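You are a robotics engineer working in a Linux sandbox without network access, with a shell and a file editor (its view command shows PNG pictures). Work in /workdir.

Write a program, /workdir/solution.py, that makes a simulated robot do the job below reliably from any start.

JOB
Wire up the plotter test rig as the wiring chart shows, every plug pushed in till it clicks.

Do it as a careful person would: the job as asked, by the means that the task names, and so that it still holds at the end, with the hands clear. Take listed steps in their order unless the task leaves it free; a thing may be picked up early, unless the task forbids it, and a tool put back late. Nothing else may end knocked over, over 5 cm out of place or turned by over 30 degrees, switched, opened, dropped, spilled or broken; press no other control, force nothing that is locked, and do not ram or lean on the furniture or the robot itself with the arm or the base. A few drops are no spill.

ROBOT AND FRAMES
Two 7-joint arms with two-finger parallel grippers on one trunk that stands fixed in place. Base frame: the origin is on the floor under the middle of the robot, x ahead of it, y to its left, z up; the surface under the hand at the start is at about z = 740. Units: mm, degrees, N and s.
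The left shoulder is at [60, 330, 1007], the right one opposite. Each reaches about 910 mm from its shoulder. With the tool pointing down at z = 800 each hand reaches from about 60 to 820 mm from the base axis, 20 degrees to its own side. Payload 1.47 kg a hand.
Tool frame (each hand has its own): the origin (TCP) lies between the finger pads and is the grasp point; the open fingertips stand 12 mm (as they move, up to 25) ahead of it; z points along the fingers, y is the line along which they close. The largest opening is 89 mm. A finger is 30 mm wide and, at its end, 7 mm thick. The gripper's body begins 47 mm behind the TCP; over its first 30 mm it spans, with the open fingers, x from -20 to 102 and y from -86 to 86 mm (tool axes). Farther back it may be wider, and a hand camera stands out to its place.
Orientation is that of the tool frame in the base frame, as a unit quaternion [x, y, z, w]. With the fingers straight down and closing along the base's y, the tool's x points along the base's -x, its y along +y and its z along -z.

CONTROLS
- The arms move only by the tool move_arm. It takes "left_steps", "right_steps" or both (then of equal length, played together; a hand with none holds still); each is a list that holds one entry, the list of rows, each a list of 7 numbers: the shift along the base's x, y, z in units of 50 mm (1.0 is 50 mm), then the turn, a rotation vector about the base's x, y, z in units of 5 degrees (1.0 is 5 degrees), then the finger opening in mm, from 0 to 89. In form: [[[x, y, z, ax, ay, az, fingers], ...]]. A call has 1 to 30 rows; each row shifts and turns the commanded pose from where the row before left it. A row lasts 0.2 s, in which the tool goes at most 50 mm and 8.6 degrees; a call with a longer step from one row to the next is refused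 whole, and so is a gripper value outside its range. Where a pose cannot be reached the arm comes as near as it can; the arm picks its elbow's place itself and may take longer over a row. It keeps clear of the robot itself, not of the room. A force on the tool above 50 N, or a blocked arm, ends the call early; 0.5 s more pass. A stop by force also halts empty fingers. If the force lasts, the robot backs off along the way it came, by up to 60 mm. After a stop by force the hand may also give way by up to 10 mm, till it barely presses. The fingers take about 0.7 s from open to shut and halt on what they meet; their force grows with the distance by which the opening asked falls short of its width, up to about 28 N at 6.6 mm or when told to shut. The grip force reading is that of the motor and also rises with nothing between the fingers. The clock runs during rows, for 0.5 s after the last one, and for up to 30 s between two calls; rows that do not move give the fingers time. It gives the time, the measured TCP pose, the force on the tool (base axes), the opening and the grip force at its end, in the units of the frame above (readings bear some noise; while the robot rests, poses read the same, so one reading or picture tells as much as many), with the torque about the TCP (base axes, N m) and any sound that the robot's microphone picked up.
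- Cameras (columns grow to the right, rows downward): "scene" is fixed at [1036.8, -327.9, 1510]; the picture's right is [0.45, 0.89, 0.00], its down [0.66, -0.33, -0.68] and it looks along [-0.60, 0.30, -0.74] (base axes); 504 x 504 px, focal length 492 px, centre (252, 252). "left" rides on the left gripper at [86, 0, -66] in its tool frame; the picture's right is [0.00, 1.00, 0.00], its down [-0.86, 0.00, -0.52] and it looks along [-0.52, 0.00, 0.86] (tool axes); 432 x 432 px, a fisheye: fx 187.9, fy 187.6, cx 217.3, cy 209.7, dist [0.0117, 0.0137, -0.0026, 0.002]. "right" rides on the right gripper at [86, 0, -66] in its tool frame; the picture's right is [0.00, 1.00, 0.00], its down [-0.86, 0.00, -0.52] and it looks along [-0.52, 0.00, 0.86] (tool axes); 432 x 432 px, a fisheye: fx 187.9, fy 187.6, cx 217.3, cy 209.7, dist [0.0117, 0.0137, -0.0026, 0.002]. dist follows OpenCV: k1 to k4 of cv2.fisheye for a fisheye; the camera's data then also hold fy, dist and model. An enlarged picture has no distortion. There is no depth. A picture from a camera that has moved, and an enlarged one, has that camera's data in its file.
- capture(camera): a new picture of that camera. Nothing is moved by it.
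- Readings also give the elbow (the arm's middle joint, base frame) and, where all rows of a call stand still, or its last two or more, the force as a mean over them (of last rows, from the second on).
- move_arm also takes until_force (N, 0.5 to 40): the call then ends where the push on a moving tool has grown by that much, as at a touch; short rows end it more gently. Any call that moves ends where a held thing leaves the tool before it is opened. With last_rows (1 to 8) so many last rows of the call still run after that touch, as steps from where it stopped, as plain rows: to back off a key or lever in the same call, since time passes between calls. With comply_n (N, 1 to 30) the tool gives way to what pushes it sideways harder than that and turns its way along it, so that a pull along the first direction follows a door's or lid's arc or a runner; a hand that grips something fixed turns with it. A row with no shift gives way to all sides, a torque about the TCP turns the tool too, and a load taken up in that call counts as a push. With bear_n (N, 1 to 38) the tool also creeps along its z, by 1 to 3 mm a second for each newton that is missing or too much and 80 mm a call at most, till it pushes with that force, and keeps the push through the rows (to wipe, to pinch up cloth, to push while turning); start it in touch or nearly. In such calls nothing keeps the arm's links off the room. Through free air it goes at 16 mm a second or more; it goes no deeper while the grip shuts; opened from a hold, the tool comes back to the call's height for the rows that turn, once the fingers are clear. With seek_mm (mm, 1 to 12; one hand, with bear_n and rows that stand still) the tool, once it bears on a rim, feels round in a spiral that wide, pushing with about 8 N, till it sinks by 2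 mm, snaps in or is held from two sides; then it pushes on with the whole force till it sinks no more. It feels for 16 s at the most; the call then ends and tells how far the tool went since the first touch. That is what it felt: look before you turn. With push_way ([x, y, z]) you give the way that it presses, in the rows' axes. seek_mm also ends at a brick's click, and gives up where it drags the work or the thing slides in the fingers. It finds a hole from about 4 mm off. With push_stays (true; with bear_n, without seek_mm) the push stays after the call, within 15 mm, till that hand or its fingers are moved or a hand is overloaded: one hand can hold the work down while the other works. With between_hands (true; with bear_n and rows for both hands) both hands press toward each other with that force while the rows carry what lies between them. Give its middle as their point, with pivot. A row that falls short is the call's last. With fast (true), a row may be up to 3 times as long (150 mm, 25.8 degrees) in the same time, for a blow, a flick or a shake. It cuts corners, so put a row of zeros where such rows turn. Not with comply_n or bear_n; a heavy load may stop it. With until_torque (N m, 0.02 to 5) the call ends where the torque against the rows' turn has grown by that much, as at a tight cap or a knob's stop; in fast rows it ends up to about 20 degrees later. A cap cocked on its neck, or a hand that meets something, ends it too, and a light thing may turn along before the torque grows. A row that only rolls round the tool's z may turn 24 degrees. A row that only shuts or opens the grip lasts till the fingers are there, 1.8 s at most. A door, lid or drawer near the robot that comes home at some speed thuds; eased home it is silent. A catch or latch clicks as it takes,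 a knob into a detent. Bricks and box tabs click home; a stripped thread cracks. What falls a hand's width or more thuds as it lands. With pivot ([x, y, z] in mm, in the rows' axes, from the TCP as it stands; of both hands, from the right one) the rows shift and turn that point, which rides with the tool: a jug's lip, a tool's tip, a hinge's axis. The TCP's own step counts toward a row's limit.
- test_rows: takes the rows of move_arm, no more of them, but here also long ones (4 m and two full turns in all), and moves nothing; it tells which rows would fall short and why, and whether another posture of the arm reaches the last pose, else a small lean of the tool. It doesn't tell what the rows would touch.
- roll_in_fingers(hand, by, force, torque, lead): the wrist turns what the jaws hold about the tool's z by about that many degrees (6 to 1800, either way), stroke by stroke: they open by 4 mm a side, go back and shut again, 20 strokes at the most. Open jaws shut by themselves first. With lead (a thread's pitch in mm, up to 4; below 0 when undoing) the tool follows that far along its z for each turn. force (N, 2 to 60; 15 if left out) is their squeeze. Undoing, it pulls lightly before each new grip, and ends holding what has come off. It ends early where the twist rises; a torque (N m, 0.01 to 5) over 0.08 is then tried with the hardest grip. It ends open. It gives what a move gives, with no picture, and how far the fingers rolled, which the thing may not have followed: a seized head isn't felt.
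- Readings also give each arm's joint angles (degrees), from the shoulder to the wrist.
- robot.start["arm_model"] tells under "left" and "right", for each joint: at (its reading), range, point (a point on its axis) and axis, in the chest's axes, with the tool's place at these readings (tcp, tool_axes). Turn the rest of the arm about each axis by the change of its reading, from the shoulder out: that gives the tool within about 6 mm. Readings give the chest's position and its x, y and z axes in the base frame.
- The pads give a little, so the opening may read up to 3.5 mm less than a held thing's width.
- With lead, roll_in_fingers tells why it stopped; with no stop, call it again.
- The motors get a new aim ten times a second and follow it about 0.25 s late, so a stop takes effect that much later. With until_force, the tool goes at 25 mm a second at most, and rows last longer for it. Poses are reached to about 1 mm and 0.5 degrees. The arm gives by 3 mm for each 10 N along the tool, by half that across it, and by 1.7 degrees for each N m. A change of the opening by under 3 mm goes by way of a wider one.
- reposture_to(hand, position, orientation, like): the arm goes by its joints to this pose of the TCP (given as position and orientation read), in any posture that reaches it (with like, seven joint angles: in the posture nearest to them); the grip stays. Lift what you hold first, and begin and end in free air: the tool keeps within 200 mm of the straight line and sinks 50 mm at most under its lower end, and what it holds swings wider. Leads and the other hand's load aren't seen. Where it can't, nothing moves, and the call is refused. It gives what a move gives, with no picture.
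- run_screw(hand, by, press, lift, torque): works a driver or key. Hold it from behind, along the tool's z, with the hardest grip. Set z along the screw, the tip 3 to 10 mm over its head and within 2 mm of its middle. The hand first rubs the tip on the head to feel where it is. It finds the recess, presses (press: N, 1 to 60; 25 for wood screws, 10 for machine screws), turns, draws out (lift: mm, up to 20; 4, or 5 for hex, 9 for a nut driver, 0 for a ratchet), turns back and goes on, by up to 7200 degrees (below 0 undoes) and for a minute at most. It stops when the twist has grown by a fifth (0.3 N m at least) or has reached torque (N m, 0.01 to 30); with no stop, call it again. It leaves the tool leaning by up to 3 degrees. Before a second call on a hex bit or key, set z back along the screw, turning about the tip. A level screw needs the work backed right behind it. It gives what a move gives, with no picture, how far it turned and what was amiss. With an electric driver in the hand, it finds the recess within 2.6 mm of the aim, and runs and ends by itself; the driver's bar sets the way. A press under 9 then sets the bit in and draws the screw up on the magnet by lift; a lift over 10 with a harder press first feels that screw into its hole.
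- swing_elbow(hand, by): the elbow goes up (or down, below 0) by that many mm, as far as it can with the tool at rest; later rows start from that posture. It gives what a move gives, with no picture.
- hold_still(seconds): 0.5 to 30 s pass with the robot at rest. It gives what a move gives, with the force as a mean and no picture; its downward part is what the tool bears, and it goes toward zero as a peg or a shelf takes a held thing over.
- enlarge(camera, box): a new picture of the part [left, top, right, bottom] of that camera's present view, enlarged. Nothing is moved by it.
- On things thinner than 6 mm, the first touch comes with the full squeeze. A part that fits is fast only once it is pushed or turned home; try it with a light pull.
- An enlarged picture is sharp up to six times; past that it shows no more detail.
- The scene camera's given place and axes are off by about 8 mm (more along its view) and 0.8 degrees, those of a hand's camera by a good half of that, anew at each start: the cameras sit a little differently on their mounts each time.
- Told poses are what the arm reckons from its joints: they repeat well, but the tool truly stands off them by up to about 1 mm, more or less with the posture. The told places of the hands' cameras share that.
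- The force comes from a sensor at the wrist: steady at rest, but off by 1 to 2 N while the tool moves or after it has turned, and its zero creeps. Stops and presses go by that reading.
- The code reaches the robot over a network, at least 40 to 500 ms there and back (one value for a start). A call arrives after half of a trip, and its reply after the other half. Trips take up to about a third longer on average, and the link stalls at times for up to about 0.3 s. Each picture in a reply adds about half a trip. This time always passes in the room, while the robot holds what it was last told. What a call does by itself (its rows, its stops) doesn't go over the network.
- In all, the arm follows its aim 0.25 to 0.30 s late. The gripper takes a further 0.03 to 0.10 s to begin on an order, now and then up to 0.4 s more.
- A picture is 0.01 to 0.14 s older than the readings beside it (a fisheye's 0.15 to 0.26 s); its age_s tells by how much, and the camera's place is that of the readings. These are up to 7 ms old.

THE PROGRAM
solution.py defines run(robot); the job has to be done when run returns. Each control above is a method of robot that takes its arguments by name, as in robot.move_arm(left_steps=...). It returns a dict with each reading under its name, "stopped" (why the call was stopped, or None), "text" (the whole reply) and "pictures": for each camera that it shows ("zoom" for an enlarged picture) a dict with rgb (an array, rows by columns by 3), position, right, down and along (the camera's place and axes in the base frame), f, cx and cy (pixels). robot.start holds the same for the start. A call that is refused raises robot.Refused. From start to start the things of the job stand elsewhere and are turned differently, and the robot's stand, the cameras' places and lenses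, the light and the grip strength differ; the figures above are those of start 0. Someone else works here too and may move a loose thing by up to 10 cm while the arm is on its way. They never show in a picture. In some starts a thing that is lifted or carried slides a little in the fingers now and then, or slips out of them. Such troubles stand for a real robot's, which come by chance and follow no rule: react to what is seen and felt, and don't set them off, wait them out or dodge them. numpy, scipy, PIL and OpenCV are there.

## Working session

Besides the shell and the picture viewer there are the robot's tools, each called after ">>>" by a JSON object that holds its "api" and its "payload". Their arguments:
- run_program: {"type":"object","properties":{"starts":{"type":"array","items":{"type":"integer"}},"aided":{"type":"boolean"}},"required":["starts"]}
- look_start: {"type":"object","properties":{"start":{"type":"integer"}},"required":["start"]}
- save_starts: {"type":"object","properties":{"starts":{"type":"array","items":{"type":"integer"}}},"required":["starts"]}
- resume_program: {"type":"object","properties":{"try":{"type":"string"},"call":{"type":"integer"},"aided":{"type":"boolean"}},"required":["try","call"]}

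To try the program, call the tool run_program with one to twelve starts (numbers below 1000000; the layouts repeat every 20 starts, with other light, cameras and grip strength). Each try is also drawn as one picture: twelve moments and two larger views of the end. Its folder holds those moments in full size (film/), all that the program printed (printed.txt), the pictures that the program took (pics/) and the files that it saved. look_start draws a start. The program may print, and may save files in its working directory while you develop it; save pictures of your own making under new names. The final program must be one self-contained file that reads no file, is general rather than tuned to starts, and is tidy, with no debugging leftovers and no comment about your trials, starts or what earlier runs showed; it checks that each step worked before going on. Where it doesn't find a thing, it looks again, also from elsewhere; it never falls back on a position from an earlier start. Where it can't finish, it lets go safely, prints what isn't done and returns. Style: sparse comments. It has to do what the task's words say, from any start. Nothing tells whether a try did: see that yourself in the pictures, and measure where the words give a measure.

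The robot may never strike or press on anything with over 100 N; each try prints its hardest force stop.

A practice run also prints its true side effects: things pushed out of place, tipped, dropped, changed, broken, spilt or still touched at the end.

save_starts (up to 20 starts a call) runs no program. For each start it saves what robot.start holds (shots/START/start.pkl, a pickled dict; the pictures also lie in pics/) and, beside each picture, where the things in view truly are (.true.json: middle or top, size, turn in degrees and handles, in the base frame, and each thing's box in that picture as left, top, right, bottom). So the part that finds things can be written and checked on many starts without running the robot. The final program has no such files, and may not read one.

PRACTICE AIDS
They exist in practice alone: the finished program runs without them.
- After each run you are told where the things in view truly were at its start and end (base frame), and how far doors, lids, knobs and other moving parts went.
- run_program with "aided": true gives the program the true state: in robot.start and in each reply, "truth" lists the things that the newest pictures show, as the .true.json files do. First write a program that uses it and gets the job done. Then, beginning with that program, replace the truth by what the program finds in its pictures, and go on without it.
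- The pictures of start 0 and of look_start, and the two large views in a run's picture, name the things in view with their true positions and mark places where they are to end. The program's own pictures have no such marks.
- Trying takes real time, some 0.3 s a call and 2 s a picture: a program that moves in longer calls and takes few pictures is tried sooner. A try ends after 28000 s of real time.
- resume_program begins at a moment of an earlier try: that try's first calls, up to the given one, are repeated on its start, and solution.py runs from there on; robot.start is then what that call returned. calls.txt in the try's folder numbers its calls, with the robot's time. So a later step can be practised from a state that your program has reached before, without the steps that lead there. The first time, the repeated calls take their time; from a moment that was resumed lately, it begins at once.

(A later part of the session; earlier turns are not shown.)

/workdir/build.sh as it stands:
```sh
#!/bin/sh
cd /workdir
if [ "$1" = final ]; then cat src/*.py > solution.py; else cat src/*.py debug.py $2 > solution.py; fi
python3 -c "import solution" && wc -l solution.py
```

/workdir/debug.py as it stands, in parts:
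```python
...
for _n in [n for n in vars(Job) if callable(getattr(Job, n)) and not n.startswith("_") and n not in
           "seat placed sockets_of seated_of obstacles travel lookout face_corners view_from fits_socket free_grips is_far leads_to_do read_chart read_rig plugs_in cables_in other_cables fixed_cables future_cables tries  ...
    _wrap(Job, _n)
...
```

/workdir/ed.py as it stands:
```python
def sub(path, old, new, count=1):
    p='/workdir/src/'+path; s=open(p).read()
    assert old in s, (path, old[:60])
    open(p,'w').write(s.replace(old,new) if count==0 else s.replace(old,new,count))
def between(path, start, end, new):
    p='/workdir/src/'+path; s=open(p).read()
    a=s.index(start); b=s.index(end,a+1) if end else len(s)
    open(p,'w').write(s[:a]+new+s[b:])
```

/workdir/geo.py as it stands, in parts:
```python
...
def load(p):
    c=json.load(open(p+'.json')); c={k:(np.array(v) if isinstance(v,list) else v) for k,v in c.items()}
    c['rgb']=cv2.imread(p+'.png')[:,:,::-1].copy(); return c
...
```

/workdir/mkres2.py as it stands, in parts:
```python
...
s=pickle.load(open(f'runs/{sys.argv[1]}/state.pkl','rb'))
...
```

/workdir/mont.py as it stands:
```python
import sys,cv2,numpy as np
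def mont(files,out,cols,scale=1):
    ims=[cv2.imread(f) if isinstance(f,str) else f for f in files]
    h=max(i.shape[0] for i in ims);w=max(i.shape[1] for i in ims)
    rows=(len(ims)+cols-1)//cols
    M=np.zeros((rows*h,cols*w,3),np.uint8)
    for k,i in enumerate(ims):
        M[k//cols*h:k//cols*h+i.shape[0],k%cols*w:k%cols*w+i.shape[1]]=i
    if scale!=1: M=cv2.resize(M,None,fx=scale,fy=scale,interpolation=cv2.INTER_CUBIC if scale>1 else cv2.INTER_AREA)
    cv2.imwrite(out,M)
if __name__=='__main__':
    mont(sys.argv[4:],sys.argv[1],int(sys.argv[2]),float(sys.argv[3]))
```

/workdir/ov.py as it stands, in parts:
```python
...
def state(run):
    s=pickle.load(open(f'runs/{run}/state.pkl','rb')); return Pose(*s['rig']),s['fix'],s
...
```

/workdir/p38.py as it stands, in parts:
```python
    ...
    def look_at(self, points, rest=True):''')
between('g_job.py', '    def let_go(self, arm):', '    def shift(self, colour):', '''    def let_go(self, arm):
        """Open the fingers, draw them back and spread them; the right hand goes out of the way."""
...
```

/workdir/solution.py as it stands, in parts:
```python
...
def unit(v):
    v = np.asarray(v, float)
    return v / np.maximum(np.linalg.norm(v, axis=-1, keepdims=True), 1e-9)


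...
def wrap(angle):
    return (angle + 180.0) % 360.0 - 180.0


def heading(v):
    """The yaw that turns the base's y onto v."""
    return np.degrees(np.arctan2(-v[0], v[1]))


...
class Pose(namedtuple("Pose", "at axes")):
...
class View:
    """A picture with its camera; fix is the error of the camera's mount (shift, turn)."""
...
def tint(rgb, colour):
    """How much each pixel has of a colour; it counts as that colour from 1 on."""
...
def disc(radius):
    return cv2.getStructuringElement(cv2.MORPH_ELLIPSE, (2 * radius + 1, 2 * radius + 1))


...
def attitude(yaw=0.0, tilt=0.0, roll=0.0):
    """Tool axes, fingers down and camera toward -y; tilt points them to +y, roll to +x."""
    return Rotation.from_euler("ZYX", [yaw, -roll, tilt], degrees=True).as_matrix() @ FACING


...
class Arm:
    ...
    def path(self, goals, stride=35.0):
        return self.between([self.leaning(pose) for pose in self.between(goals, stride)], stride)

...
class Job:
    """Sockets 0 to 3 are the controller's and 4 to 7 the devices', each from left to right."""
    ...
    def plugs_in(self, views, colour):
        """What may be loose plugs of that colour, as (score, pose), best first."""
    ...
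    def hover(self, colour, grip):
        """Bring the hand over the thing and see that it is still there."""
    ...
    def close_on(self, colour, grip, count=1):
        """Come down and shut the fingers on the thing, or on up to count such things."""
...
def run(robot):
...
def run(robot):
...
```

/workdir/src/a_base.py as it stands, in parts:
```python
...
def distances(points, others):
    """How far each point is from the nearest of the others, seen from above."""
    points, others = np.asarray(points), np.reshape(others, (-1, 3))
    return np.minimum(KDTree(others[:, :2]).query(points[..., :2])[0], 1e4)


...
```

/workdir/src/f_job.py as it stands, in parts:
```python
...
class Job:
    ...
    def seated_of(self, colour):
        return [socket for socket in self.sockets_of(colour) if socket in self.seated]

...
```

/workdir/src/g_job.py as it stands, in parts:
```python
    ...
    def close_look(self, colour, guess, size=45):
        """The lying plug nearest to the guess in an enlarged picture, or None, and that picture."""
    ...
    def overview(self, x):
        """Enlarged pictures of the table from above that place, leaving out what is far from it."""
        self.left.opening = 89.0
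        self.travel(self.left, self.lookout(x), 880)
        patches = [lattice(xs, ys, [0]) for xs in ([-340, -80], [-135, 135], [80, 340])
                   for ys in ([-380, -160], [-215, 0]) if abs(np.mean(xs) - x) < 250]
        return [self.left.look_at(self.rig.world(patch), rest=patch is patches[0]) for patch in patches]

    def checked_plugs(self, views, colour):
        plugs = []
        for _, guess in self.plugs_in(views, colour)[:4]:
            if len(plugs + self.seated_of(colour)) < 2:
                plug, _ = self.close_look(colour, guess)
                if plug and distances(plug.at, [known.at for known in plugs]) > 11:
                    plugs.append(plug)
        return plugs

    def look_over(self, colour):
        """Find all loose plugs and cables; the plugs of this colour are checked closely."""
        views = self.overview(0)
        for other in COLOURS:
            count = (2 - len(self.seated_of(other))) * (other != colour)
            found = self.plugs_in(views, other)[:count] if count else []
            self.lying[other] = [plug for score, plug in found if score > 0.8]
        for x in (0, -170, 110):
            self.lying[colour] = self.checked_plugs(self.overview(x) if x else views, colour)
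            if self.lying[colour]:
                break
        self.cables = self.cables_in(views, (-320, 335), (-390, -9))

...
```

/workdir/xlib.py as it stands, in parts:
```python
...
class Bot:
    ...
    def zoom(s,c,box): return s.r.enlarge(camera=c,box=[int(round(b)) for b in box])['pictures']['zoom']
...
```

```bash
cd /workdir && P=runs/041_start229/pics; ls $P | grep png | sort -n | sed -n 11,24p | tr '\n' ' '; F=$(ls $P | grep png | sort -n | sed -n 13,19p | sed "s#^#$P/#"); python3 mont.py v/a.png 4 0.8 $F; cat src/c_plug.py | sed -n 1,75p
```

```text
032_zoom.png 035_zoom.png 038_zoom.png 040_zoom.png 044_zoom.png 047_zoom.png 049_zoom.png 050_zoom.png 051_zoom.png 052_zoom.png 053_zoom.png 056_zoom.png 060_zoom.png 081_zoom.png 

# ---------------------------------------------------------------- plugs

PLUG_WIDTH, PLUG_HEIGHT, BODY_END, NOSE_END, BOOT_END = 16.0, 13.0, 13.0, 22.0, -23.0
LYING_Z = TABLE_Z + PLUG_HEIGHT / 2
SIGNS = lattice([-1, 1], [-1, 1], [-1, 1])


def block(half, bevel):
    return np.vstack([SIGNS * (np.array(half) - bevel * (1 - way)) for way in np.eye(3)])


def ring(radius, y):
    angles = np.linspace(0, 2 * np.pi, 16, endpoint=False)
    return np.array([radius * np.cos(angles), 0 * angles + y, radius * np.sin(angles)]).T


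PARTS = {"boot": np.vstack([ring(4.1, -BODY_END), ring(2.75, BOOT_END)]),
         "body": block([PLUG_WIDTH / 2, BODY_END, PLUG_HEIGHT / 2], 1.2),
         "nose": block([5.0, 4.5, 2.5], 0.4) + [0, NOSE_END - 4.5, 0]}
SPOTS = {"body": lattice([-5, 0, 5], [-9, -3, 3, 9.5], [5]),
         "beside": np.vstack([lattice([-13, 13], [-8, 0, 8], [0]), lattice([-8, 8], [-23, 22], [0])]),
         "boot": lattice([-1, 1], [-17, -20], [1.5]),
         "nose": lattice([-2, 2], [18.5, 20.5], [2.5]),
         "by nose": np.array([[-9, 21, 0], [9, 21, 0], [0, 28, 0]], float)}


def boot_of(plug):
    return plug.world([0.0, BOOT_END, 0.0])


def whiteness(rgb):
    return rgb.min(-1) / (rgb.max(-1) + 25)


def plug_scores(view, colour, guess, steps):
    """How much like a plug the view looks with guess changed by each step (shift, turn)."""
    turns = turn(steps[:, 3:])
    rgb = {name: view.sample(guess.world(np.einsum("nij,mj->nmi", turns, spots) + steps[:, None, :3]))
           for name, spots in SPOTS.items()}
    body, beside = (np.clip(tint(rgb[name], colour) - 0.5, 0, 1).mean(1) for name in ("body", "beside"))
    bright = rgb["body"].max(-1).mean(1, keepdims=True) + 10
    boot = np.clip((0.95 - rgb["boot"].max(-1) / bright) / 0.55, 0, 1).mean(1)
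    nose = whiteness(rgb["nose"]) - whiteness(rgb["by nose"]).mean(1, keepdims=True)
    return 0.5 * (body - beside) + 0.25 * boot + 0.25 * np.clip(nose / 0.14, 0, 1).mean(1)


def stepped(pose, step):
    return pose.then(Pose(step[:3], turn(step[3:])))


def best_step(view, colour, guess, steps):
    scores = plug_scores(view, colour, guess, steps)
    near = np.flatnonzero(scores > scores.max() - 0.03)
    near = near[length(steps[near, 3:] - steps[scores.argmax(), 3:]) < 30]
    return stepped(guess, steps[near].mean(0)), float(scores.max())


def lying_plugs(view, colour, x_range, y_range):
    """The plugs of this colour that lie in that part of the table, as (score, pose), best first."""
    sheet = Sheet(level(LYING_Z + 3), x_range, y_range, 1.5)
    mask = (tint(view.sample(sheet.points), colour) > 1).astype(np.float32)
    full = cv2.filter2D(mask, -1, disc(5) / disc(5).sum())
    full *= (cv2.blur(mask, (27, 27)) < 0.55) & view.sees(sheet.points, 4)
    steps = lattice(range(-6, 7, 2), range(-6, 7, 2), [0], [0], [0], range(-180, 180, 10))
    finer = lattice(range(-3, 4), range(-3, 4), [0], [0], [0], range(-16, 17, 4))
    found = []
    for _ in range(8):
        if full.max() < 0.6:
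            break
        row, column = np.unravel_index(cv2.blur(full, (5, 5)).argmax(), full.shape)
        cv2.circle(full, (int(column), int(row)), 9, 0, -1)
        seed = Pose(sheet.point([column, row]) - 3 * UP, np.eye(3))
        plug, score = best_step(view, colour, best_step(view, colour, seed, steps)[0], finer)
```

View /workdir/v/a.png

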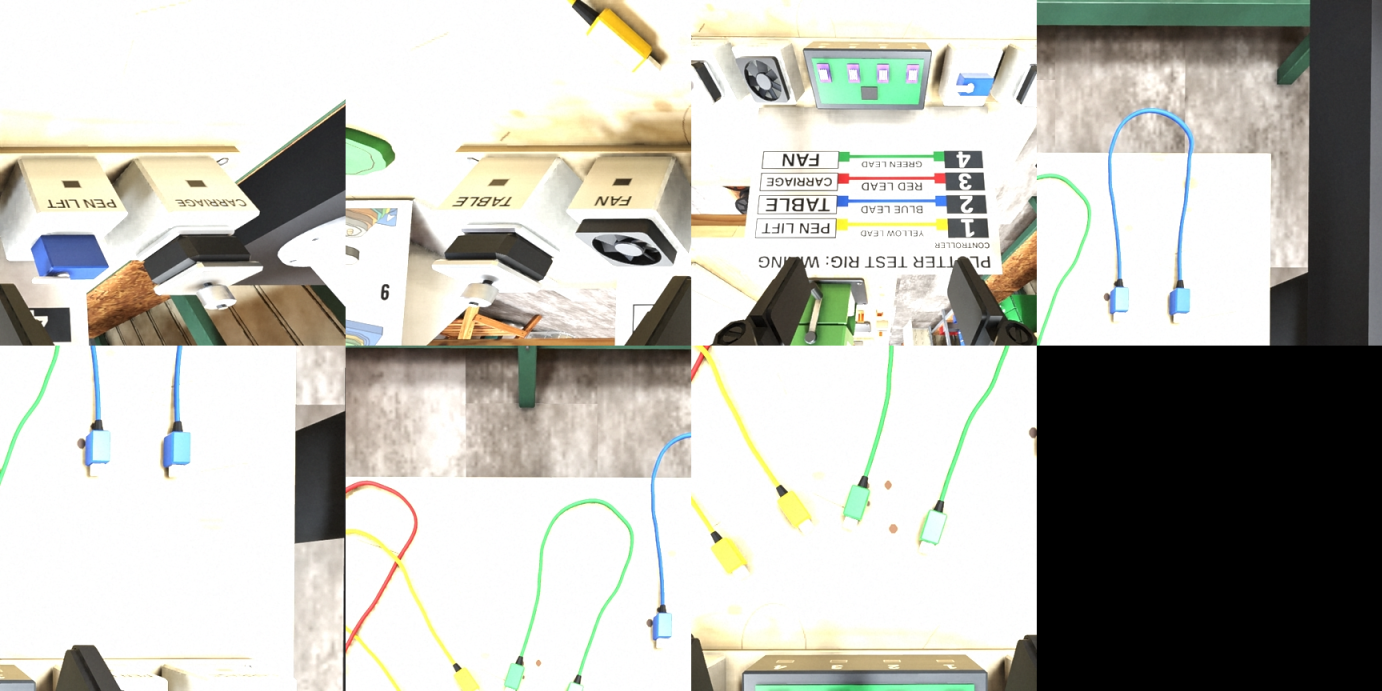

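```bash
cd /workdir && sed -n 75,135p src/c_plug.py; ls shots | tr '\n' ' '; ls shots/100 shots/100/pics; python3 -c "
import json,glob
d=json.load(open(glob.glob('shots/100/**/*scene.true.json',recursive=True)[0])); print(str(d)[:500])"; python3 - <<'EOF'
import cv2,numpy as np
a=cv2.imread('/workdir/runs/041_start229/pics/049_zoom.png')[...,::-1]
print(a[128,116:128:2].tolist(), a[128,214:230:3].tolist())
a=cv2.imread('/workdir/runs/041_start229/pics/051_zoom.png')[...,::-1]
print(a[225,296:310:3].tolist(), a[195,200:212:3].tolist(), a[205,120:135:4].tolist())
EOF
```

```text
        plug, score = best_step(view, colour, best_step(view, colour, seed, steps)[0], finer)
        if score > 0.55:
            found.append((score, plug))
    return distinct(found)


def distinct(found):
    kept = []
    for score, plug in sorted(found, key=lambda item: -item[0]):
        if all(length(plug.at - other.at) > 13 for _, other in kept):
            kept.append((score, plug))
    return kept


def outline(view, plug, hidden):
    """Points on the plug's visible outline: their part, place on the plug and outward way."""
    order = list(PARTS) if plug.local(view.pose.at)[1] < 0 else list(PARTS)[::-1]
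    names, places, ways, nearer = [], [], [], []
    for name in [name for name in order if name != hidden]:
        corners = PARTS[name]
        uv = view.project(plug.world(corners)).astype(np.float32)
        hull = cv2.convexHull(uv, returnPoints=False).ravel()
        for a, b in zip(hull, np.roll(hull, -1)):
            count = max(1, round(length(corners[b] - corners[a]) / 1.5))
            way = unit((uv[b] - uv[a])[::-1] * [1, -1])
            if hidden == "sides" and name == "body" and abs(way[0]) > 0.9:
                continue
            for share in (np.arange(count) + 0.5) / count:
                place = corners[a] + share * (corners[b] - corners[a])
                pixel = (uv[a] + share * (uv[b] - uv[a])).tolist()
                if place[1] > BOOT_END + 1 and all(
                        cv2.pointPolygonTest(shape, pixel, True) < -2 for shape in nearer):
                    names.append(name)
                    places.append(place)
                    ways.append(way)
        nearer.append(uv[hull])
    return np.array(names), np.array(places), np.array(ways)


def edges_near(view, colour, plug, reach, hidden):
    """The outline's points with the pixels of the edges found across them and their strength."""
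    names, places, ways = outline(view, plug, hidden)
    per_mm = view.focal[0] / length(plug.at - view.pose.at)
    offsets = np.arange(-round(reach * 10) - 8, round(reach * 10) + 9) * 0.1 * per_mm
    start = view.project(plug.world(places))
    lines = start[:, None] + ways[:, None] * offsets[:, None]
    aside = ways[:, None, ::-1] * [1, -1] * 0.3 * per_mm
    rgb = sum(look_up(view.rgb, lines + k * aside) for k in (-1, 0, 1)) / 3
    coloured = np.clip(tint(rgb, colour) / 2, 0, 1)
    looks = np.select([names[:, None] == "body", names[:, None] == "nose"],
                      [coloured, whiteness(rgb) * 4], -np.log(rgb.max(-1) + 15) * 1.5)
    looks = cv2.blur(looks.astype(np.float32), (7, 1))
    change = np.clip(looks[:, 3:-13] - looks[:, 13:-3], 0, 1)
    slope = length(rgb[:, 10:-6] - rgb[:, 6:-10]) / (length(rgb[:, 8:-8]).mean(1, keepdims=True) + 30)
    strength = change * slope * np.exp(-0.5 * (offsets[8:-8] / (reach * per_mm)) ** 2)
    best = strength.argmax(1)
    weights = np.sqrt(np.clip(strength.max(1) / 0.12, 0, 1))
    return places, ways, start + ways * offsets[8:-8][best, None], weights, per_mm


def fit_plug(view, colour, guess, doubt, hidden=None, start=(0,) * 6):
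0 1 10 100 101 102 103 104 105 106 107 108 109 11 110 111 112 113 114 115 116 117 118 119 12 120 121 122 123 124 125 126 127 128 129 13 130 131 132 133 134 135 136 137 138 139 14 15 16 17 18 19 2 3 4 5 6 7 8 9 shots/100:
pics
start.pkl

shots/100/pics:
000_left.json
000_left.png
000_left.true.json
000_right.json
000_right.png
000_right.true.json
000_scene.json
000_scene.png
000_scene.true.json
{'time_s': 0.0, 'things': [{'name': 'yellow lead', 'centre': [631.0, -58.0, 743.0], 'corners': [[625.0, 52.0, 746.0], [563.0, 29.0, 746.0], [631.0, -139.0, 742.0], [684.0, -119.0, 742.0]], 'top_z': 746.0, 'box': [217, 288, 318, 383]}, {'name': 'yellow plug', 'centre': [556.0, 48.0, 746.0], 'size': [16.0, 13.0, 45.0], 'yaw': 20.0, 'tilt': 90, 'foot_top_z': [740.0, 753.0], 'box': [288, 272, 308, 290]}, {'name': 'yellow plug', 'centre': [618.0, 71.0, 746.0], 'size': [16.0, 13.0, 45.0], 'yaw': 20.0,
[[212, 255, 255], [237, 255, 255], [238, 255, 255], [235, 253, 253], [235, 255, 254], [233, 255, 255]] [[97, 171, 255], [149, 231, 255], [172, 250, 255], [171, 249, 255], [172, 250, 255], [166, 247, 255]]
[[235, 255, 255], [233, 255, 255], [236, 254, 255], [236, 254, 255], [239, 255, 255]] [[164, 253, 205], [166, 254, 210], [169, 255, 211], [169, 254, 211]] [[254, 255, 123], [254, 255, 123], [255, 254, 124], [255, 255, 127]]
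```

```bash
cd /workdir && cat > t21.py <<'EOF'
import glob,os,json,pickle,sys,numpy as np,cv2
from multiprocessing import Pool
import solution as S
def load(f,fix):
    d=json.load(open(f)); d['rgb']=cv2.imread(f[:-5]+'.png')[...,::-1]
    return S.View(d,fix)
def one(run):
    try: st=pickle.load(open(run+'/state.pkl','rb'))
    except Exception: return None
    if st['rig'] is None or not st['wanted']: return None
    n=int(run.split('start')[1]); rig=S.Pose(*st['rig'])
    fs=sorted(glob.glob(run+'/pics/*zoom.json'),key=lambda f:int(os.path.basename(f).split('_')[0]))
    fs=[f for f in fs[:30] if json.load(open(f))['along'][2]<-0.8 and abs(json.load(open(f))['position'][2]-1072)<4][:6]
    if len(fs)<6: return None
    views=[load(f,st['fix']) for f in fs]
    j=S.Job.__new__(S.Job); j.rig=rig; j.wanted=st['wanted']; j.seated=set(); j.xs=st['xs']
    truth=json.load(open(f'shots/{n%20}/pics/000_scene.true.json'))['things']
    sat=(views[3].rgb.min(-1)>250).mean()
    out=[]
    for c in S.COLOURS:
        found=j.plugs_in(views,c)
        for t in truth:
            if t['name']==c+' plug':
                m=[(s,p) for s,p in found if np.linalg.norm(p.at[:2]-t['centre'][:2])<12]
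                if not m: out.append(f'{c}:none')
                elif m[0][0]<0.8 or abs(S.wrap(S.heading(m[0][1].axes[:,1])-t['yaw']))>15: out.append(f"{c}:{m[0][0]:.2f}/{S.wrap(S.heading(m[0][1].axes[:,1])-t['yaw']):.0f}")
    return n,round(float(sat),2),out
if __name__=='__main__':
    runs=[r for r in sorted(glob.glob('runs/*')) if 15<=int(os.path.basename(r)[:3])<=41 and int(os.path.basename(r)[:3]) not in range(32,41)]
    runs=list({r.split('start')[1]:r for r in runs}.values())
    res=[r for r in Pool(8).map(one,runs) if r]
    print(len(res),'runs; saturated>0.2:',[(n,s) for n,s,o in res if s>0.2])
    for r in res:
        if r[2]: print(r)
EOF
./build.sh dev; nproc; time python3 t21.py
```

```text
1585 solution.py
2
84 runs; saturated>0.2: [(229, 0.73)]
(5, 0.0, ['blue:0.92/151'])
(37, 0.0, ['yellow:none'])
(49, 0.0, ['red:0.78/-13', 'green:none', 'green:none', 'blue:none', 'blue:none'])
(77, 0.0, ['yellow:none'])
(117, 0.0, ['yellow:none'])
(212, 0.0, ['yellow:1.00/151'])
(218, 0.0, ['green:1.00/162'])
(229, 0.73, ['yellow:0.79/-164', 'green:none', 'blue:0.65/-23', 'blue:none'])
real	1m25.431s
user	2m30.598s
sys	0m14.968s
```

```bash
cd /workdir && cat > p39.py <<'EOF'
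from ed import *
between('g_job.py', '    def checked_plugs(self, views, colour):', '    def look_over(self, colour):', '''    def missing(self, colour):
        """How many of the lead's plugs are neither seated nor known to lie somewhere."""
        return 2 - len(self.lying[colour] + self.seated_of(colour))

    def check_plugs(self, views, colour):
        """Look closely at what may be plugs of that colour, and note those that are."""
        plugs = self.lying[colour]
        for _, guess in self.plugs_in(views, colour)[:4]:
            if self.missing(colour) and distances(guess.at, [known.at for known in plugs]) > 8:
                plug, _ = self.close_look(colour, guess)
                if plug and distances(plug.at, [known.at for known in plugs]) > 11:
                    plugs.append(plug)

''')
sub('g_job.py', '''            self.lying[colour] = self.checked_plugs(self.overview(x) if x else views, colour)
            if self.lying[colour]:
                break
''', '''            if self.missing(colour):
                self.check_plugs(self.overview(x) if x else views, colour)
''')
EOF
python3 p39.py; sed -i 's/ is_right_one overview"/ is_right_one overview missing"/' debug.py; grep -n "def look_over" -A14 src/g_job.py; grep -n "def distances" -A7 src/a_base.py; ./build.sh dev
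```

```text
52:    def look_over(self, colour):
53-        """Find all loose plugs and cables; the plugs of this colour are checked closely."""
54-        views = self.overview(0)
55-        for other in COLOURS:
56-            count = (2 - len(self.seated_of(other))) * (other != colour)
57-            found = self.plugs_in(views, other)[:count] if count else []
58-            self.lying[other] = [plug for score, plug in found if score > 0.8]
59-        for x in (0, -170, 110):
60-            if self.missing(colour):
61-                self.check_plugs(self.overview(x) if x else views, colour)
62-        self.cables = self.cables_in(views, (-320, 335), (-390, -9))
63-
64-    def look_again(self, colour, seen):
65-        """The plug and the cables round it, from close above."""
66-        plug, view = self.close_look(colour, seen)
51:def distances(points, others):
52-    """How far each point is from the nearest of the others, seen from above."""
53-    points, others = np.asarray(points), np.reshape(others, (-1, 3))
54-    return np.minimum(KDTree(others[:, :2]).query(points[..., :2])[0], 1e4)
55-
56-
57-def lattice(*ranges):
58-    return np.array(list(itertools.product(*ranges)), float)
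1588 solution.py
```

>>> {"api": "run_program", "payload": {"starts": [229,249,269,289,237,232]}}

```text
start 229: the program ran to its end; ended at 903 s after 619 calls; force stops 0; side effects: none; picture: runs/045_start229/film.png
truly, at the start (base frame, mm): yellow lead middle [752.0, 11.0, 744.0]; yellow plug middle [654.0, 95.0, 746.0], turned 35.0 degrees; yellow plug middle [708.0, 133.0, 746.0], turned 35.0 degrees; blue lead middle [407.0, -89.0, 742.0]; blue plug middle [376.0, 37.0, 746.0], turned -1.0 degrees; blue plug middle [442.0, 36.0, 746.0], turned -1.0 degrees; red lead middle [773.0, -35.0, 744.0]; red plug middle [799.0, 93.0, 747.0], turned -26.0 degrees; red plug middle [858.0, 62.0, 746.0], turned -27.0 degrees; green lead middle [532.0, -19.0, 743.0]; green plug middle [539.0, 110.0, 746.0], turned -18.0 degrees; green plug middle [602.0, 90.0, 746.0], turned -18.0 degrees; wiring chart middle [593.0, 393.0, 873.0], turned 1.0 degrees; hand granulator crank middle [750.0, 677.0, 988.0], turned to 0.0 degrees (shut 0.0, open 360.0)
truly, at the end (base frame, mm): yellow lead middle [497.0, 78.0, 758.0]; yellow plug middle [450.0, 201.0, 778.0], turned 0.0 degrees; yellow plug middle [535.0, 201.0, 778.0], turned 0.0 degrees; blue lead middle [702.0, 91.0, 757.0]; blue plug middle [575.0, 201.0, 778.0], turned 1.0 degrees; blue plug middle [829.0, 201.0, 778.0], turned -2.0 degrees; red lead middle [488.0, 91.0, 758.0]; red plug middle [360.0, 201.0, 778.0], turned 1.0 degrees; red plug middle [615.0, 201.0, 778.0], turned -1.0 degrees; green lead middle [691.0, 79.0, 759.0]; green plug middle [655.0, 201.0, 778.0], turned 0.0 degrees; green plug middle [740.0, 201.0, 778.0], turned -1.0 degrees
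truly, parts that move: hand granulator crank turns from 0 (shut) to 360 (open) degrees: 0 at the start, 0 to 0 on the way, 0 at the end
Trying again: the left arm did not get there (it fell short).
Trying again: the left arm did not get there (it fell short).
seated [0, 1, 2, 3, 4, 5, 6, 7] t 903

start 249: the program ran to its end; ended at 584 s after 508 calls; force stops 0; side effects: none; picture: runs/045_start249/film.png
truly, at the start (base frame, mm): yellow lead middle [752.0, 11.0, 744.0]; yellow plug middle [654.0, 95.0, 746.0], turned 35.0 degrees; yellow plug middle [708.0, 133.0, 746.0], turned 35.0 degrees; blue lead middle [407.0, -89.0, 742.0]; blue plug middle [376.0, 37.0, 746.0], turned -1.0 degrees; blue plug middle [442.0, 36.0, 746.0], turned -1.0 degrees; red lead middle [773.0, -35.0, 744.0]; red plug middle [799.0, 93.0, 747.0], turned -26.0 degrees; red plug middle [858.0, 62.0, 746.0], turned -27.0 degrees; green lead middle [532.0, -19.0, 743.0]; green plug middle [539.0, 110.0, 746.0], turned -18.0 degrees; green plug middle [602.0, 90.0, 746.0], turned -18.0 degrees; wiring chart middle [593.0, 393.0, 873.0], turned 1.0 degrees
truly, at the end (base frame, mm): yellow lead middle [499.0, 78.0, 759.0]; yellow plug middle [450.0, 201.0, 779.0], turned 0.0 degrees; yellow plug middle [535.0, 201.0, 778.0], turned 0.0 degrees; blue lead middle [702.0, 91.0, 757.0]; blue plug middle [576.0, 201.0, 778.0], turned 1.0 degrees; blue plug middle [829.0, 201.0, 778.0], turned -2.0 degrees; red lead middle [488.0, 91.0, 759.0]; red plug middle [361.0, 201.0, 779.0], turned 1.0 degrees; red plug middle [615.0, 201.0, 778.0], turned -1.0 degrees; green lead middle [692.0, 78.0, 759.0]; green plug middle [655.0, 201.0, 779.0], turned 0.0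 degrees; green plug middle [740.0, 201.0, 778.0], turned -1.0 degrees
Trying again: the plug has slid too far in the fingers.
seated [0, 1, 2, 3, 4, 5, 6, 7] t 584

start 269: the program ran to its end; ended at 612 s after 476 calls; force stops 0; side effects: none; picture: runs/045_start269/film.png
truly, at the start (base frame, mm): yellow lead middle [752.0, 11.0, 744.0]; yellow plug middle [654.0, 95.0, 746.0], turned 35.0 degrees; yellow plug middle [708.0, 133.0, 746.0], turned 35.0 degrees; blue lead middle [407.0, -89.0, 742.0]; blue plug middle [376.0, 37.0, 746.0], turned -1.0 degrees; blue plug middle [442.0, 36.0, 746.0], turned -1.0 degrees; red lead middle [773.0, -35.0, 744.0]; red plug middle [799.0, 93.0, 747.0], turned -26.0 degrees; red plug middle [858.0, 62.0, 746.0], turned -27.0 degrees; green lead middle [532.0, -19.0, 743.0]; green plug middle [539.0, 110.0, 746.0], turned -18.0 degrees; green plug middle [602.0, 90.0, 746.0], turned -18.0 degrees; wiring chart middle [593.0, 393.0, 873.0], turned 1.0 degrees
truly, at the end (base frame, mm): yellow lead middle [499.0, 78.0, 760.0]; yellow plug middle [450.0, 201.0, 779.0], turned 0.0 degrees; yellow plug middle [535.0, 201.0, 778.0], turned -1.0 degrees; blue lead middle [704.0, 91.0, 757.0]; blue plug middle [576.0, 201.0, 778.0], turned 1.0 degrees; blue plug middle [830.0, 201.0, 778.0], turned -1.0 degrees; red lead middle [488.0, 90.0, 759.0]; red plug middle [360.0, 200.0, 779.0], turned 2.0 degrees; red plug middle [615.0, 201.0, 778.0], turned -1.0 degrees; green lead middle [703.0, 79.0, 758.0]; green plug middle [655.0, 201.0, 778.0], turned 0.0 degrees; green plug middle [740.0, 201.0, 778.0], turned 0.0 degrees
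CARRIES right green 239
CARRIES right green 233
CARRIES right green 249
CARRIES right green 248
seated [0, 1, 2, 3, 4, 5, 6, 7] t 612

start 289: the program ran to its end; ended at 574 s after 457 calls; force stops 0; side effects: none; picture: runs/045_start289/film.png
truly, at the start (base frame, mm): yellow lead middle [752.0, 11.0, 744.0]; yellow plug middle [654.0, 95.0, 746.0], turned 35.0 degrees; yellow plug middle [708.0, 133.0, 746.0], turned 35.0 degrees; blue lead middle [407.0, -89.0, 742.0]; blue plug middle [376.0, 37.0, 746.0], turned -1.0 degrees; blue plug middle [442.0, 36.0, 746.0], turned -1.0 degrees; red lead middle [773.0, -35.0, 744.0]; red plug middle [799.0, 93.0, 747.0], turned -26.0 degrees; red plug middle [858.0, 62.0, 746.0], turned -27.0 degrees; green lead middle [532.0, -19.0, 743.0]; green plug middle [539.0, 110.0, 746.0], turned -18.0 degrees; green plug middle [602.0, 90.0, 746.0], turned -18.0 degrees; wiring chart middle [593.0, 393.0, 873.0], turned 1.0 degrees
truly, at the end (base frame, mm): yellow lead middle [544.0, 107.0, 760.0]; yellow plug middle [450.0, 201.0, 779.0], turned 0.0 degrees; yellow plug middle [535.0, 201.0, 778.0], turned -1.0 degrees; blue lead middle [704.0, 91.0, 757.0]; blue plug middle [576.0, 201.0, 778.0], turned 2.0 degrees; blue plug middle [830.0, 201.0, 778.0], turned 0.0 degrees; red lead middle [487.0, 90.0, 758.0]; red plug middle [360.0, 201.0, 778.0], turned 1.0 degrees; red plug middle [614.0, 200.0, 778.0], turned -1.0 degrees; green lead middle [692.0, 77.0, 760.0]; green plug middle [655.0, 201.0, 779.0], turned 0.0 degrees; green plug middle [740.0, 201.0, 778.0], turned -1.0 degrees
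seated [0, 1, 2, 3, 4, 5, 6, 7] t 574

start 237: the program ran to its end; ended at 716 s after 575 calls; force stops 0; side effects: none; picture: runs/045_start237/film.png
truly, at the start (base frame, mm): yellow lead middle [491.0, -211.0, 743.0]; yellow plug middle [475.0, -82.0, 747.0], turned -8.0 degrees; yellow plug middle [540.0, -91.0, 746.0], turned -8.0 degrees; blue lead middle [369.0, -164.0, 744.0]; blue plug middle [329.0, -27.0, 746.0], turned 4.0 degrees; blue plug middle [388.0, -53.0, 747.0], turned 13.0 degrees; red lead middle [759.0, -130.0, 743.0]; red plug middle [707.0, -11.0, 746.0], turned 9.0 degrees; red plug middle [772.0, -1.0, 746.0], turned 9.0 degrees; green lead middle [468.0, -102.0, 743.0]; green plug middle [469.0, 25.0, 746.0], turned -15.0 degrees; green plug middle [534.0, 11.0, 746.0], turned -16.0 degrees; wiring chart middle [536.0, 235.0, 873.0], turned 0.0 degrees; contour slice middle [987.0, -169.0, 745.0], turned 0.0 degrees; contour slice middle [943.0, -84.0, 745.0], turned 180.0 degrees
truly, at the end (base frame, mm): yellow lead middle [449.0, -72.0, 760.0]; yellow plug middle [400.0, 51.0, 779.0], turned 0.0 degrees; yellow plug middle [485.0, 51.0, 778.0], turned 0.0 degrees; blue lead middle [652.0, -59.0, 758.0]; blue plug middle [525.0, 51.0, 778.0], turned 1.0 degrees; blue plug middle [779.0, 51.0, 778.0], turned -4.0 degrees; red lead middle [439.0, -59.0, 760.0]; red plug middle [310.0, 51.0, 779.0], turned 1.0 degrees; red plug middle [565.0, 51.0, 778.0], turned -1.0 degrees; green lead middle [646.0, -72.0, 759.0]; green plug middle [605.0, 51.0, 779.0], turned -1.0 degrees; green plug middle [689.0, 51.0, 778.0], turned -2.0 degrees; wiring chart middle [536.0, 235.0, 873.0], turned 0.0 degrees
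truly, parts that move: hand granulator crank turns from 0 (shut) to 360 (open) degrees: 0 at the start, 0 to 0 on the way, 0 at the end
Trying again: the plug has rolled in the fingers.
CARRIES right green 350
CARRIES right green 329
CARRIES right green 328
CARRIES right green 319
Trying again: the plug has rolled in the fingers.
seated [0, 1, 2, 3, 4, 5, 6, 7] t 716

start 232: the program ran to its end; ended at 536 s after 447 calls; force stops 0; side effects: none; picture: runs/045_start232/film.png
truly, at the start (base frame, mm): yellow lead middle [730.0, -47.0, 743.0]; yellow plug middle [672.0, 56.0, 746.0], turned 30.0 degrees; yellow plug middle [729.0, 89.0, 746.0], turned 30.0 degrees; blue lead middle [386.0, -67.0, 743.0]; blue plug middle [380.0, 62.0, 746.0], turned -12.0 degrees; blue plug middle [445.0, 49.0, 746.0], turned -12.0 degrees; red lead middle [809.0, -136.0, 743.0]; red plug middle [784.0, -9.0, 746.0], turned -3.0 degrees; red plug middle [850.0, -13.0, 746.0], turned -3.0 degrees; green lead middle [538.0, -125.0, 743.0]; green plug middle [510.0, 1.0, 746.0], turned -2.0 degrees; green plug middle [576.0, -1.0, 746.0], turned -2.0 degrees; wiring chart middle [566.0, 287.0, 873.0], turned 0.0 degrees
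truly, at the end (base frame, mm): yellow lead middle [468.0, -18.0, 760.0]; yellow plug middle [450.0, 101.0, 779.0], turned -1.0 degrees; yellow plug middle [535.0, 101.0, 779.0], turned 0.0 degrees; blue lead middle [701.0, -9.0, 758.0]; blue plug middle [575.0, 101.0, 778.0], turned 1.0 degrees; blue plug middle [829.0, 101.0, 778.0], turned -2.0 degrees; red lead middle [488.0, -9.0, 759.0]; red plug middle [360.0, 101.0, 778.0], turned 1.0 degrees; red plug middle [615.0, 101.0, 778.0], turned -1.0 degrees; green lead middle [699.0, -22.0, 759.0]; green plug middle [655.0, 101.0, 779.0], turned -1.0 degrees; green plug middle [740.0, 101.0, 778.0], turned -1.0 degrees; wiring chart middle [566.0, 287.0, 873.0], turned 0.0 degrees
seated [0, 1, 2, 3, 4, 5, 6, 7] t 536
```

```bash
cd /workdir; grep -h "^carries" runs/045_*/log.txt | awk '{printf "%s %s %s/%s/%s; ", substr($2,1,1),$3,$4,$5,$6}'; echo; grep -n "fell short" -B7 runs/045_start229/log.txt | grep -v "enlarge\|fits\|!\(advance\|pick\|rearrange\|fetch\)" | sed 's/^\([0-9]*\)[-:] */\1 /' | cut -c1-170 | head -30; ls runs/045_start237/pics | grep "right.png" | tr '\n' ' '
```

```text
l green 616/406/0; r red 119/98/0; r yellow 564/549/0; l yellow 0/0/0; l green 1062/626/0; r red 168/103/0; r yellow 611/465/0; l blue 236/298/10; r green 1537/1826/350; r green 1582/1665/329; r green 1569/1693/328; r green 1592/1619/319; r red 197/89/0; l green 1084/547/18; r red 134/92/0; r yellow 603/515/0; r green 1342/858/239; r green 1317/883/233; r green 1349/895/249; r green 1320/900/248; r red 41/78/0; l yellow 0/56/0; l green 1051/592/6; r red 165/91/0; l yellow 0/40/0; 
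111 >close_on [blue, G(left [565.8 189.2 790.2] [-0.3  8.  37. ] o31 h[-10.   0.  16.] sp303)]
112 #82 t113 l n3 [554.0, 186.6, 805.8] F [0.0, -0.3, 0.0] g 31.1     el [159, 199, 1255]
113 #83 t114 l n4 [566.5, 188.3, 790.2] F [0.2, 0.4, 0.1] g 31.1 ['until_force']    el [175, 171, 1231]
114 #84 t116 l n1 [566.0, 188.3, 789.9] F [-0.4, 0.5, 0.1] g 20.3     el [175, 171, 1231]
115 #85 t118 l n8 [566.2, 157.2, 790.6] F [-0.2, 0.1, 0.2] g 20.3   pop  el [153, 105, 1179]
116 >plug_in [7]
117 #86 t121 l n17 [754.3, 158.2, 819.3] F [-0.3, -0.3, 0.3] g 20.3     el [334, 215, 1032]
118 !plug_in the left arm did not get there (it fell short)
 -
158 #112 t154 l n5 [425.0, 185.4, 970.3] F [0.3, 0.2, 0.4] g 88.5     el [169, 279, 1279]
163 >check_plugs [[V, V, V, V], blue]
164 #118 t161 l n9 [611.2, 186.2, 970.2] F [0.1, -0.1, 0.1] g 88.5     el [342, 315, 1101]
165 !look_over the left arm did not get there (it fell short)
000_right.png 266_right.png 269_right.png 276_right.png 279_right.png 285_right.png 288_right.png 295_right.png 298_right.png 472_right.png 475_right.png 
```

```bash
cd /workdir && for s in 229 249; do echo == $s; grep "^ *#" runs/045_start$s/log.txt | grep -v "enlarge\|capture" | head -$([ $s = 229 ] && echo 44 || echo 30) | sed 's/^ *//; s/ t[0-9]* / /; s/ F \[[^]]*\]//; s/ g [0-9.]* .* el / el/; s/\.[0-9]//g; s/, /,/g' | cut -c1-70 | tr '\n' ';'; echo; done
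```

```text
== 229
#1 reposture_to ;#2 reposture_to ;#3 l n2 [480,-0,1080] el[145,260,1284];#6 l n7 [588,162,969] el[175,306,1280];#9 l n8 [598,142,901] el[222,213,1228];#12 l n5 [624,175,899] el[267,222,1192];#15 l n8 [630,190,898] el[283,249,1186];#18 l n4 [594,228,913] el[190,299,1273];#21 l n6 [527,191,895] el[102,316,1301];#24 l n10 [568,176,905] el[164,280,1281];#27 l n6 [594,157,902] el[220,230,1237];#34 l n7 [575,274,1099] el[165,291,1283];#37 l n7 [595,184,969] el[184,312,1277];#47 l n5 [424,185,970] el[21,352,1301];#53 l n9 [705,184,969] el[280,304,1206];#63 l n10 [442,27,836] el[146,245,1279];#68 l n3 [442,25,786] el[166,224,1264];#69 l n4 [441,26,766] el[174,217,1258];#70 l n1 [441,26,767] el[174,217,1258];#71 l n3 [441,26,789] el[165,227,1266];#72 l n14 [574,159,798] el[218,245,1245];#73 l n1 [574,159,799] el[219,245,1244];#74 l n1 [574,159,799] el[219,245,1244];#76 l n2 [575,178,797] el[219,250,1246];#77 l n3 [575,191,799] el[217,260,1250];#79 l n3 [574,193,843] el[198,270,1264];#81 l n6 [529,180,837] el[130,253,1286];#82 l n3 [554,186,805] el[159,199,1255];#83 l n4 [566,188,790] el[175,171,1231];#84 l n1 [566,188,789] el[175,171,1231];#85 l n8 [566,157,790] el[153,105,1179];#86 l n17 [754,158,819] el[334,215,1032];#87 l n10 [627,23,803] el[202,70,1037];#88 l n3 [626,24,777] el[201,69,1027];#89 l n6 [626,24,770] el[201,68,1024];#90 l n1 [626,24,772] el[201,69,1025];#92 l n3 [599,18,808] el[171,57,1047];#94 l n3 [572,11,844] el[145,51,1066];#96 l n12 [594,183,970] el[322,279,1138];#112 l n5 [425,185,970] el[169,279,1279];#118 l n9 [611,186,970] el[342,315,1101];#119 reposture_to ;#120 l n9 [595,184,969] el[182,308,1278];#132 l n5 [425,185,970] el[22,352,1301];
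== 249
#1 reposture_to ;#2 reposture_to ;#3 l n2 [480,0,1081] el[146,262,1284];#6 l n7 [591,183,969] el[179,311,1279];#9 l n8 [590,157,903] el[216,224,1238];#12 l n5 [618,175,906] el[262,225,1199];#15 l n8 [627,191,909] el[281,249,1189];#18 l n4 [594,227,913] el[189,297,1273];#21 l n6 [526,192,894] el[101,317,1302];#24 l n10 [567,176,907] el[162,279,1282];#27 l n5 [592,158,902] el[220,229,1237];#34 l n7 [574,274,1099] el[165,291,1283];#37 l n7 [593,184,970] el[180,312,1279];#49 l n8 [441,26,836] el[153,254,1279];#54 l n3 [440,25,786] el[172,233,1265];#55 l n4 [440,26,767] el[181,226,1258];#56 l n1 [440,26,767] el[181,226,1258];#57 l n3 [440,26,790] el[171,235,1267];#58 l n14 [573,158,799] el[222,256,1246];#59 l n1 [573,159,799] el[222,258,1246];#60 l n1 [573,159,799] el[222,257,1246];#62 l n2 [574,179,797] el[222,264,1248];#63 l n3 [573,192,800] el[220,275,1252];#65 l n3 [573,195,845] el[199,284,1266];#67 l n7 [528,180,837] el[137,277,1290];#68 l n3 [553,186,806] el[169,238,1268];#69 l n5 [564,188,790] el[185,224,1256];#70 l n1 [564,188,790] el[184,224,1256];#71 l n8 [564,158,790] el[182,218,1254];#72 l n17 [820,158,791] el[324,251,1120];
```

```bash
cd /workdir && P=runs/045_start237/pics; python3 mont.py v/a.png 2 1 $P/266_right.png $P/269_right.png
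```

```text
(no output)
```

View /workdir/v/a.png

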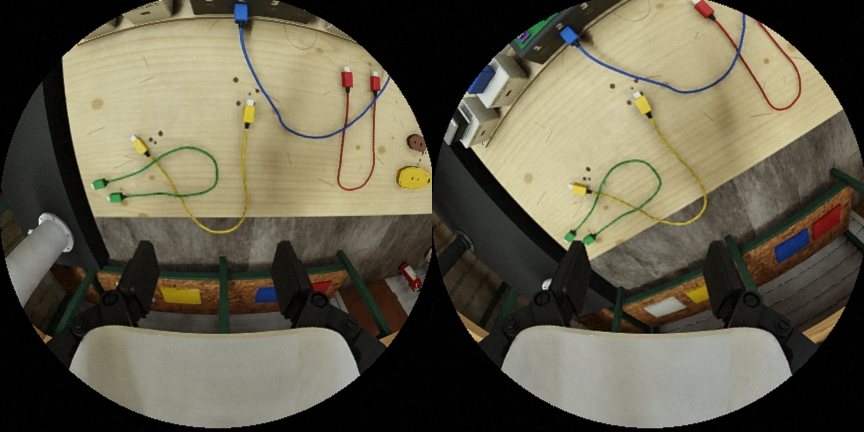

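```bash
cd /workdir && python3 - <<'EOF'
import glob,re,numpy as np,cv2,os
import solution as S
rows=[]
for f in sorted(glob.glob('runs/0[234]*/log.txt')):
    if int(f[5:8])<23: continue
    L=open(f).read().split('\n')
    for i,l in enumerate(L):
        if '>unplug' in l:
            seg=[];roll=None
            for m in L[i+1:i+16]:
                g=re.search(r'>close_on.*G\(left \[[^]]*\] \[([^]]*)\]',m)
                if g: ang=[float(x) for x in g.group(1).split()]; roll=ang[2]; hover=seg[-1] if seg else None
                p=re.search(r' l n\d+ \[([^]]*)\].* el \[([^]]*)\]',m)
                if p:
                    seg.append((np.array(eval(p.group(1))),np.array(eval(p.group(2)),float)))
                    if 'pop' in m: break
            if roll and abs(roll)>20 and hover:
                def lean(s):
                    w=s[0]-247*S.attitude(*ang)[:,2]; o=-S.unit(np.cross(w-[60,330,1007],S.UP)); return (s[1]-[60,330,1007])@o
                rows.append((f[5:17],round(hover[0][0]),round(hover[0][1]),round(lean(hover)),round(lean(seg[-1]))))
a=np.array([r[3:] for r in rows]); print(len(rows), np.percentile(a,[0,2,10,50,90,100],axis=0).T)
print(sorted(rows,key=lambda r:r[4])[:10])
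for th in (1,1.6,2,2.4):
    o=[]
    for f in sorted(glob.glob('runs/045_*/pics/*_right.png')+glob.glob('runs/045_*/pics/*_left.png')):
        if int(os.path.basename(f).split('_')[0])>30:
            o.append((S.tint(cv2.imread(f)[...,::-1].astype(np.float32)[S.BY_FINGERS],'green')>th).sum())
    print(th,np.percentile(o,[50,90,100]))
t=[]
for f in sorted(glob.glob('shots/1[0-3]?/pics/000_left.png')):
    im=cv2.imread(f)[...,::-1].astype(np.float32)
    t.append([(S.tint(im[S.BY_FINGERS],'green')>th).sum() for th in (1,2,2.4)])
print(np.percentile(t,[50,90,100],axis=0).T)
o=[]
for r in sorted(glob.glob('runs/04[15]_*')):
    for f in glob.glob(r+'/pics/*zoom.png')[::3]:
        v=S.tint(cv2.imread(f)[...,::-1].astype(np.float32),'green'); 
        import json; d=json.load(open(f[:-4]+'.json'))
        if d['position'][2]<880:
            m=cv2.erode((v>1).astype(np.uint8),S.disc(4))>0
            if m.sum()>3000: o.append(np.percentile(v[m],[20,50]))
print(len(o),np.percentile(o,[0,10,50],axis=0).T)
EOF
```

```text
118 [[-205.  -153.   -77.1    5.5   27.   100. ]
 [-190.  -149.  -100.3    3.5   40.6  123. ]]
[('045_start237', 563, 32, -205, -190), ('045_start237', 563, 31, -197, -183), ('039_start204', 563, 31, -154, -149), ('045_start229', 530, 181, -32, -149), ('030_start129', 613, 180, -151, -147), ('045_start269', 613, 181, -148, -141), ('023_start49/', 613, 181, -122, -120), ('045_start249', 611, 181, -120, -120), ('026_start69/', 613, 180, -119, -117), ('045_start229', 529, 181, -105, -114)]
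1 [1308.5 1696.6 1884. ]
1.6 [ 882.  1123.8 1307. ]
2 [272.5 675.7 950. ]
2.4 [ 14.  514.5 789. ]
[[ 804.5 1040.1 1186. ]
 [ 545.5  744.   931. ]
 [ 448.   666.3  812. ]]
25 [[1.9 2.  2.5]
 [2.3 3.1 4. ]]
```

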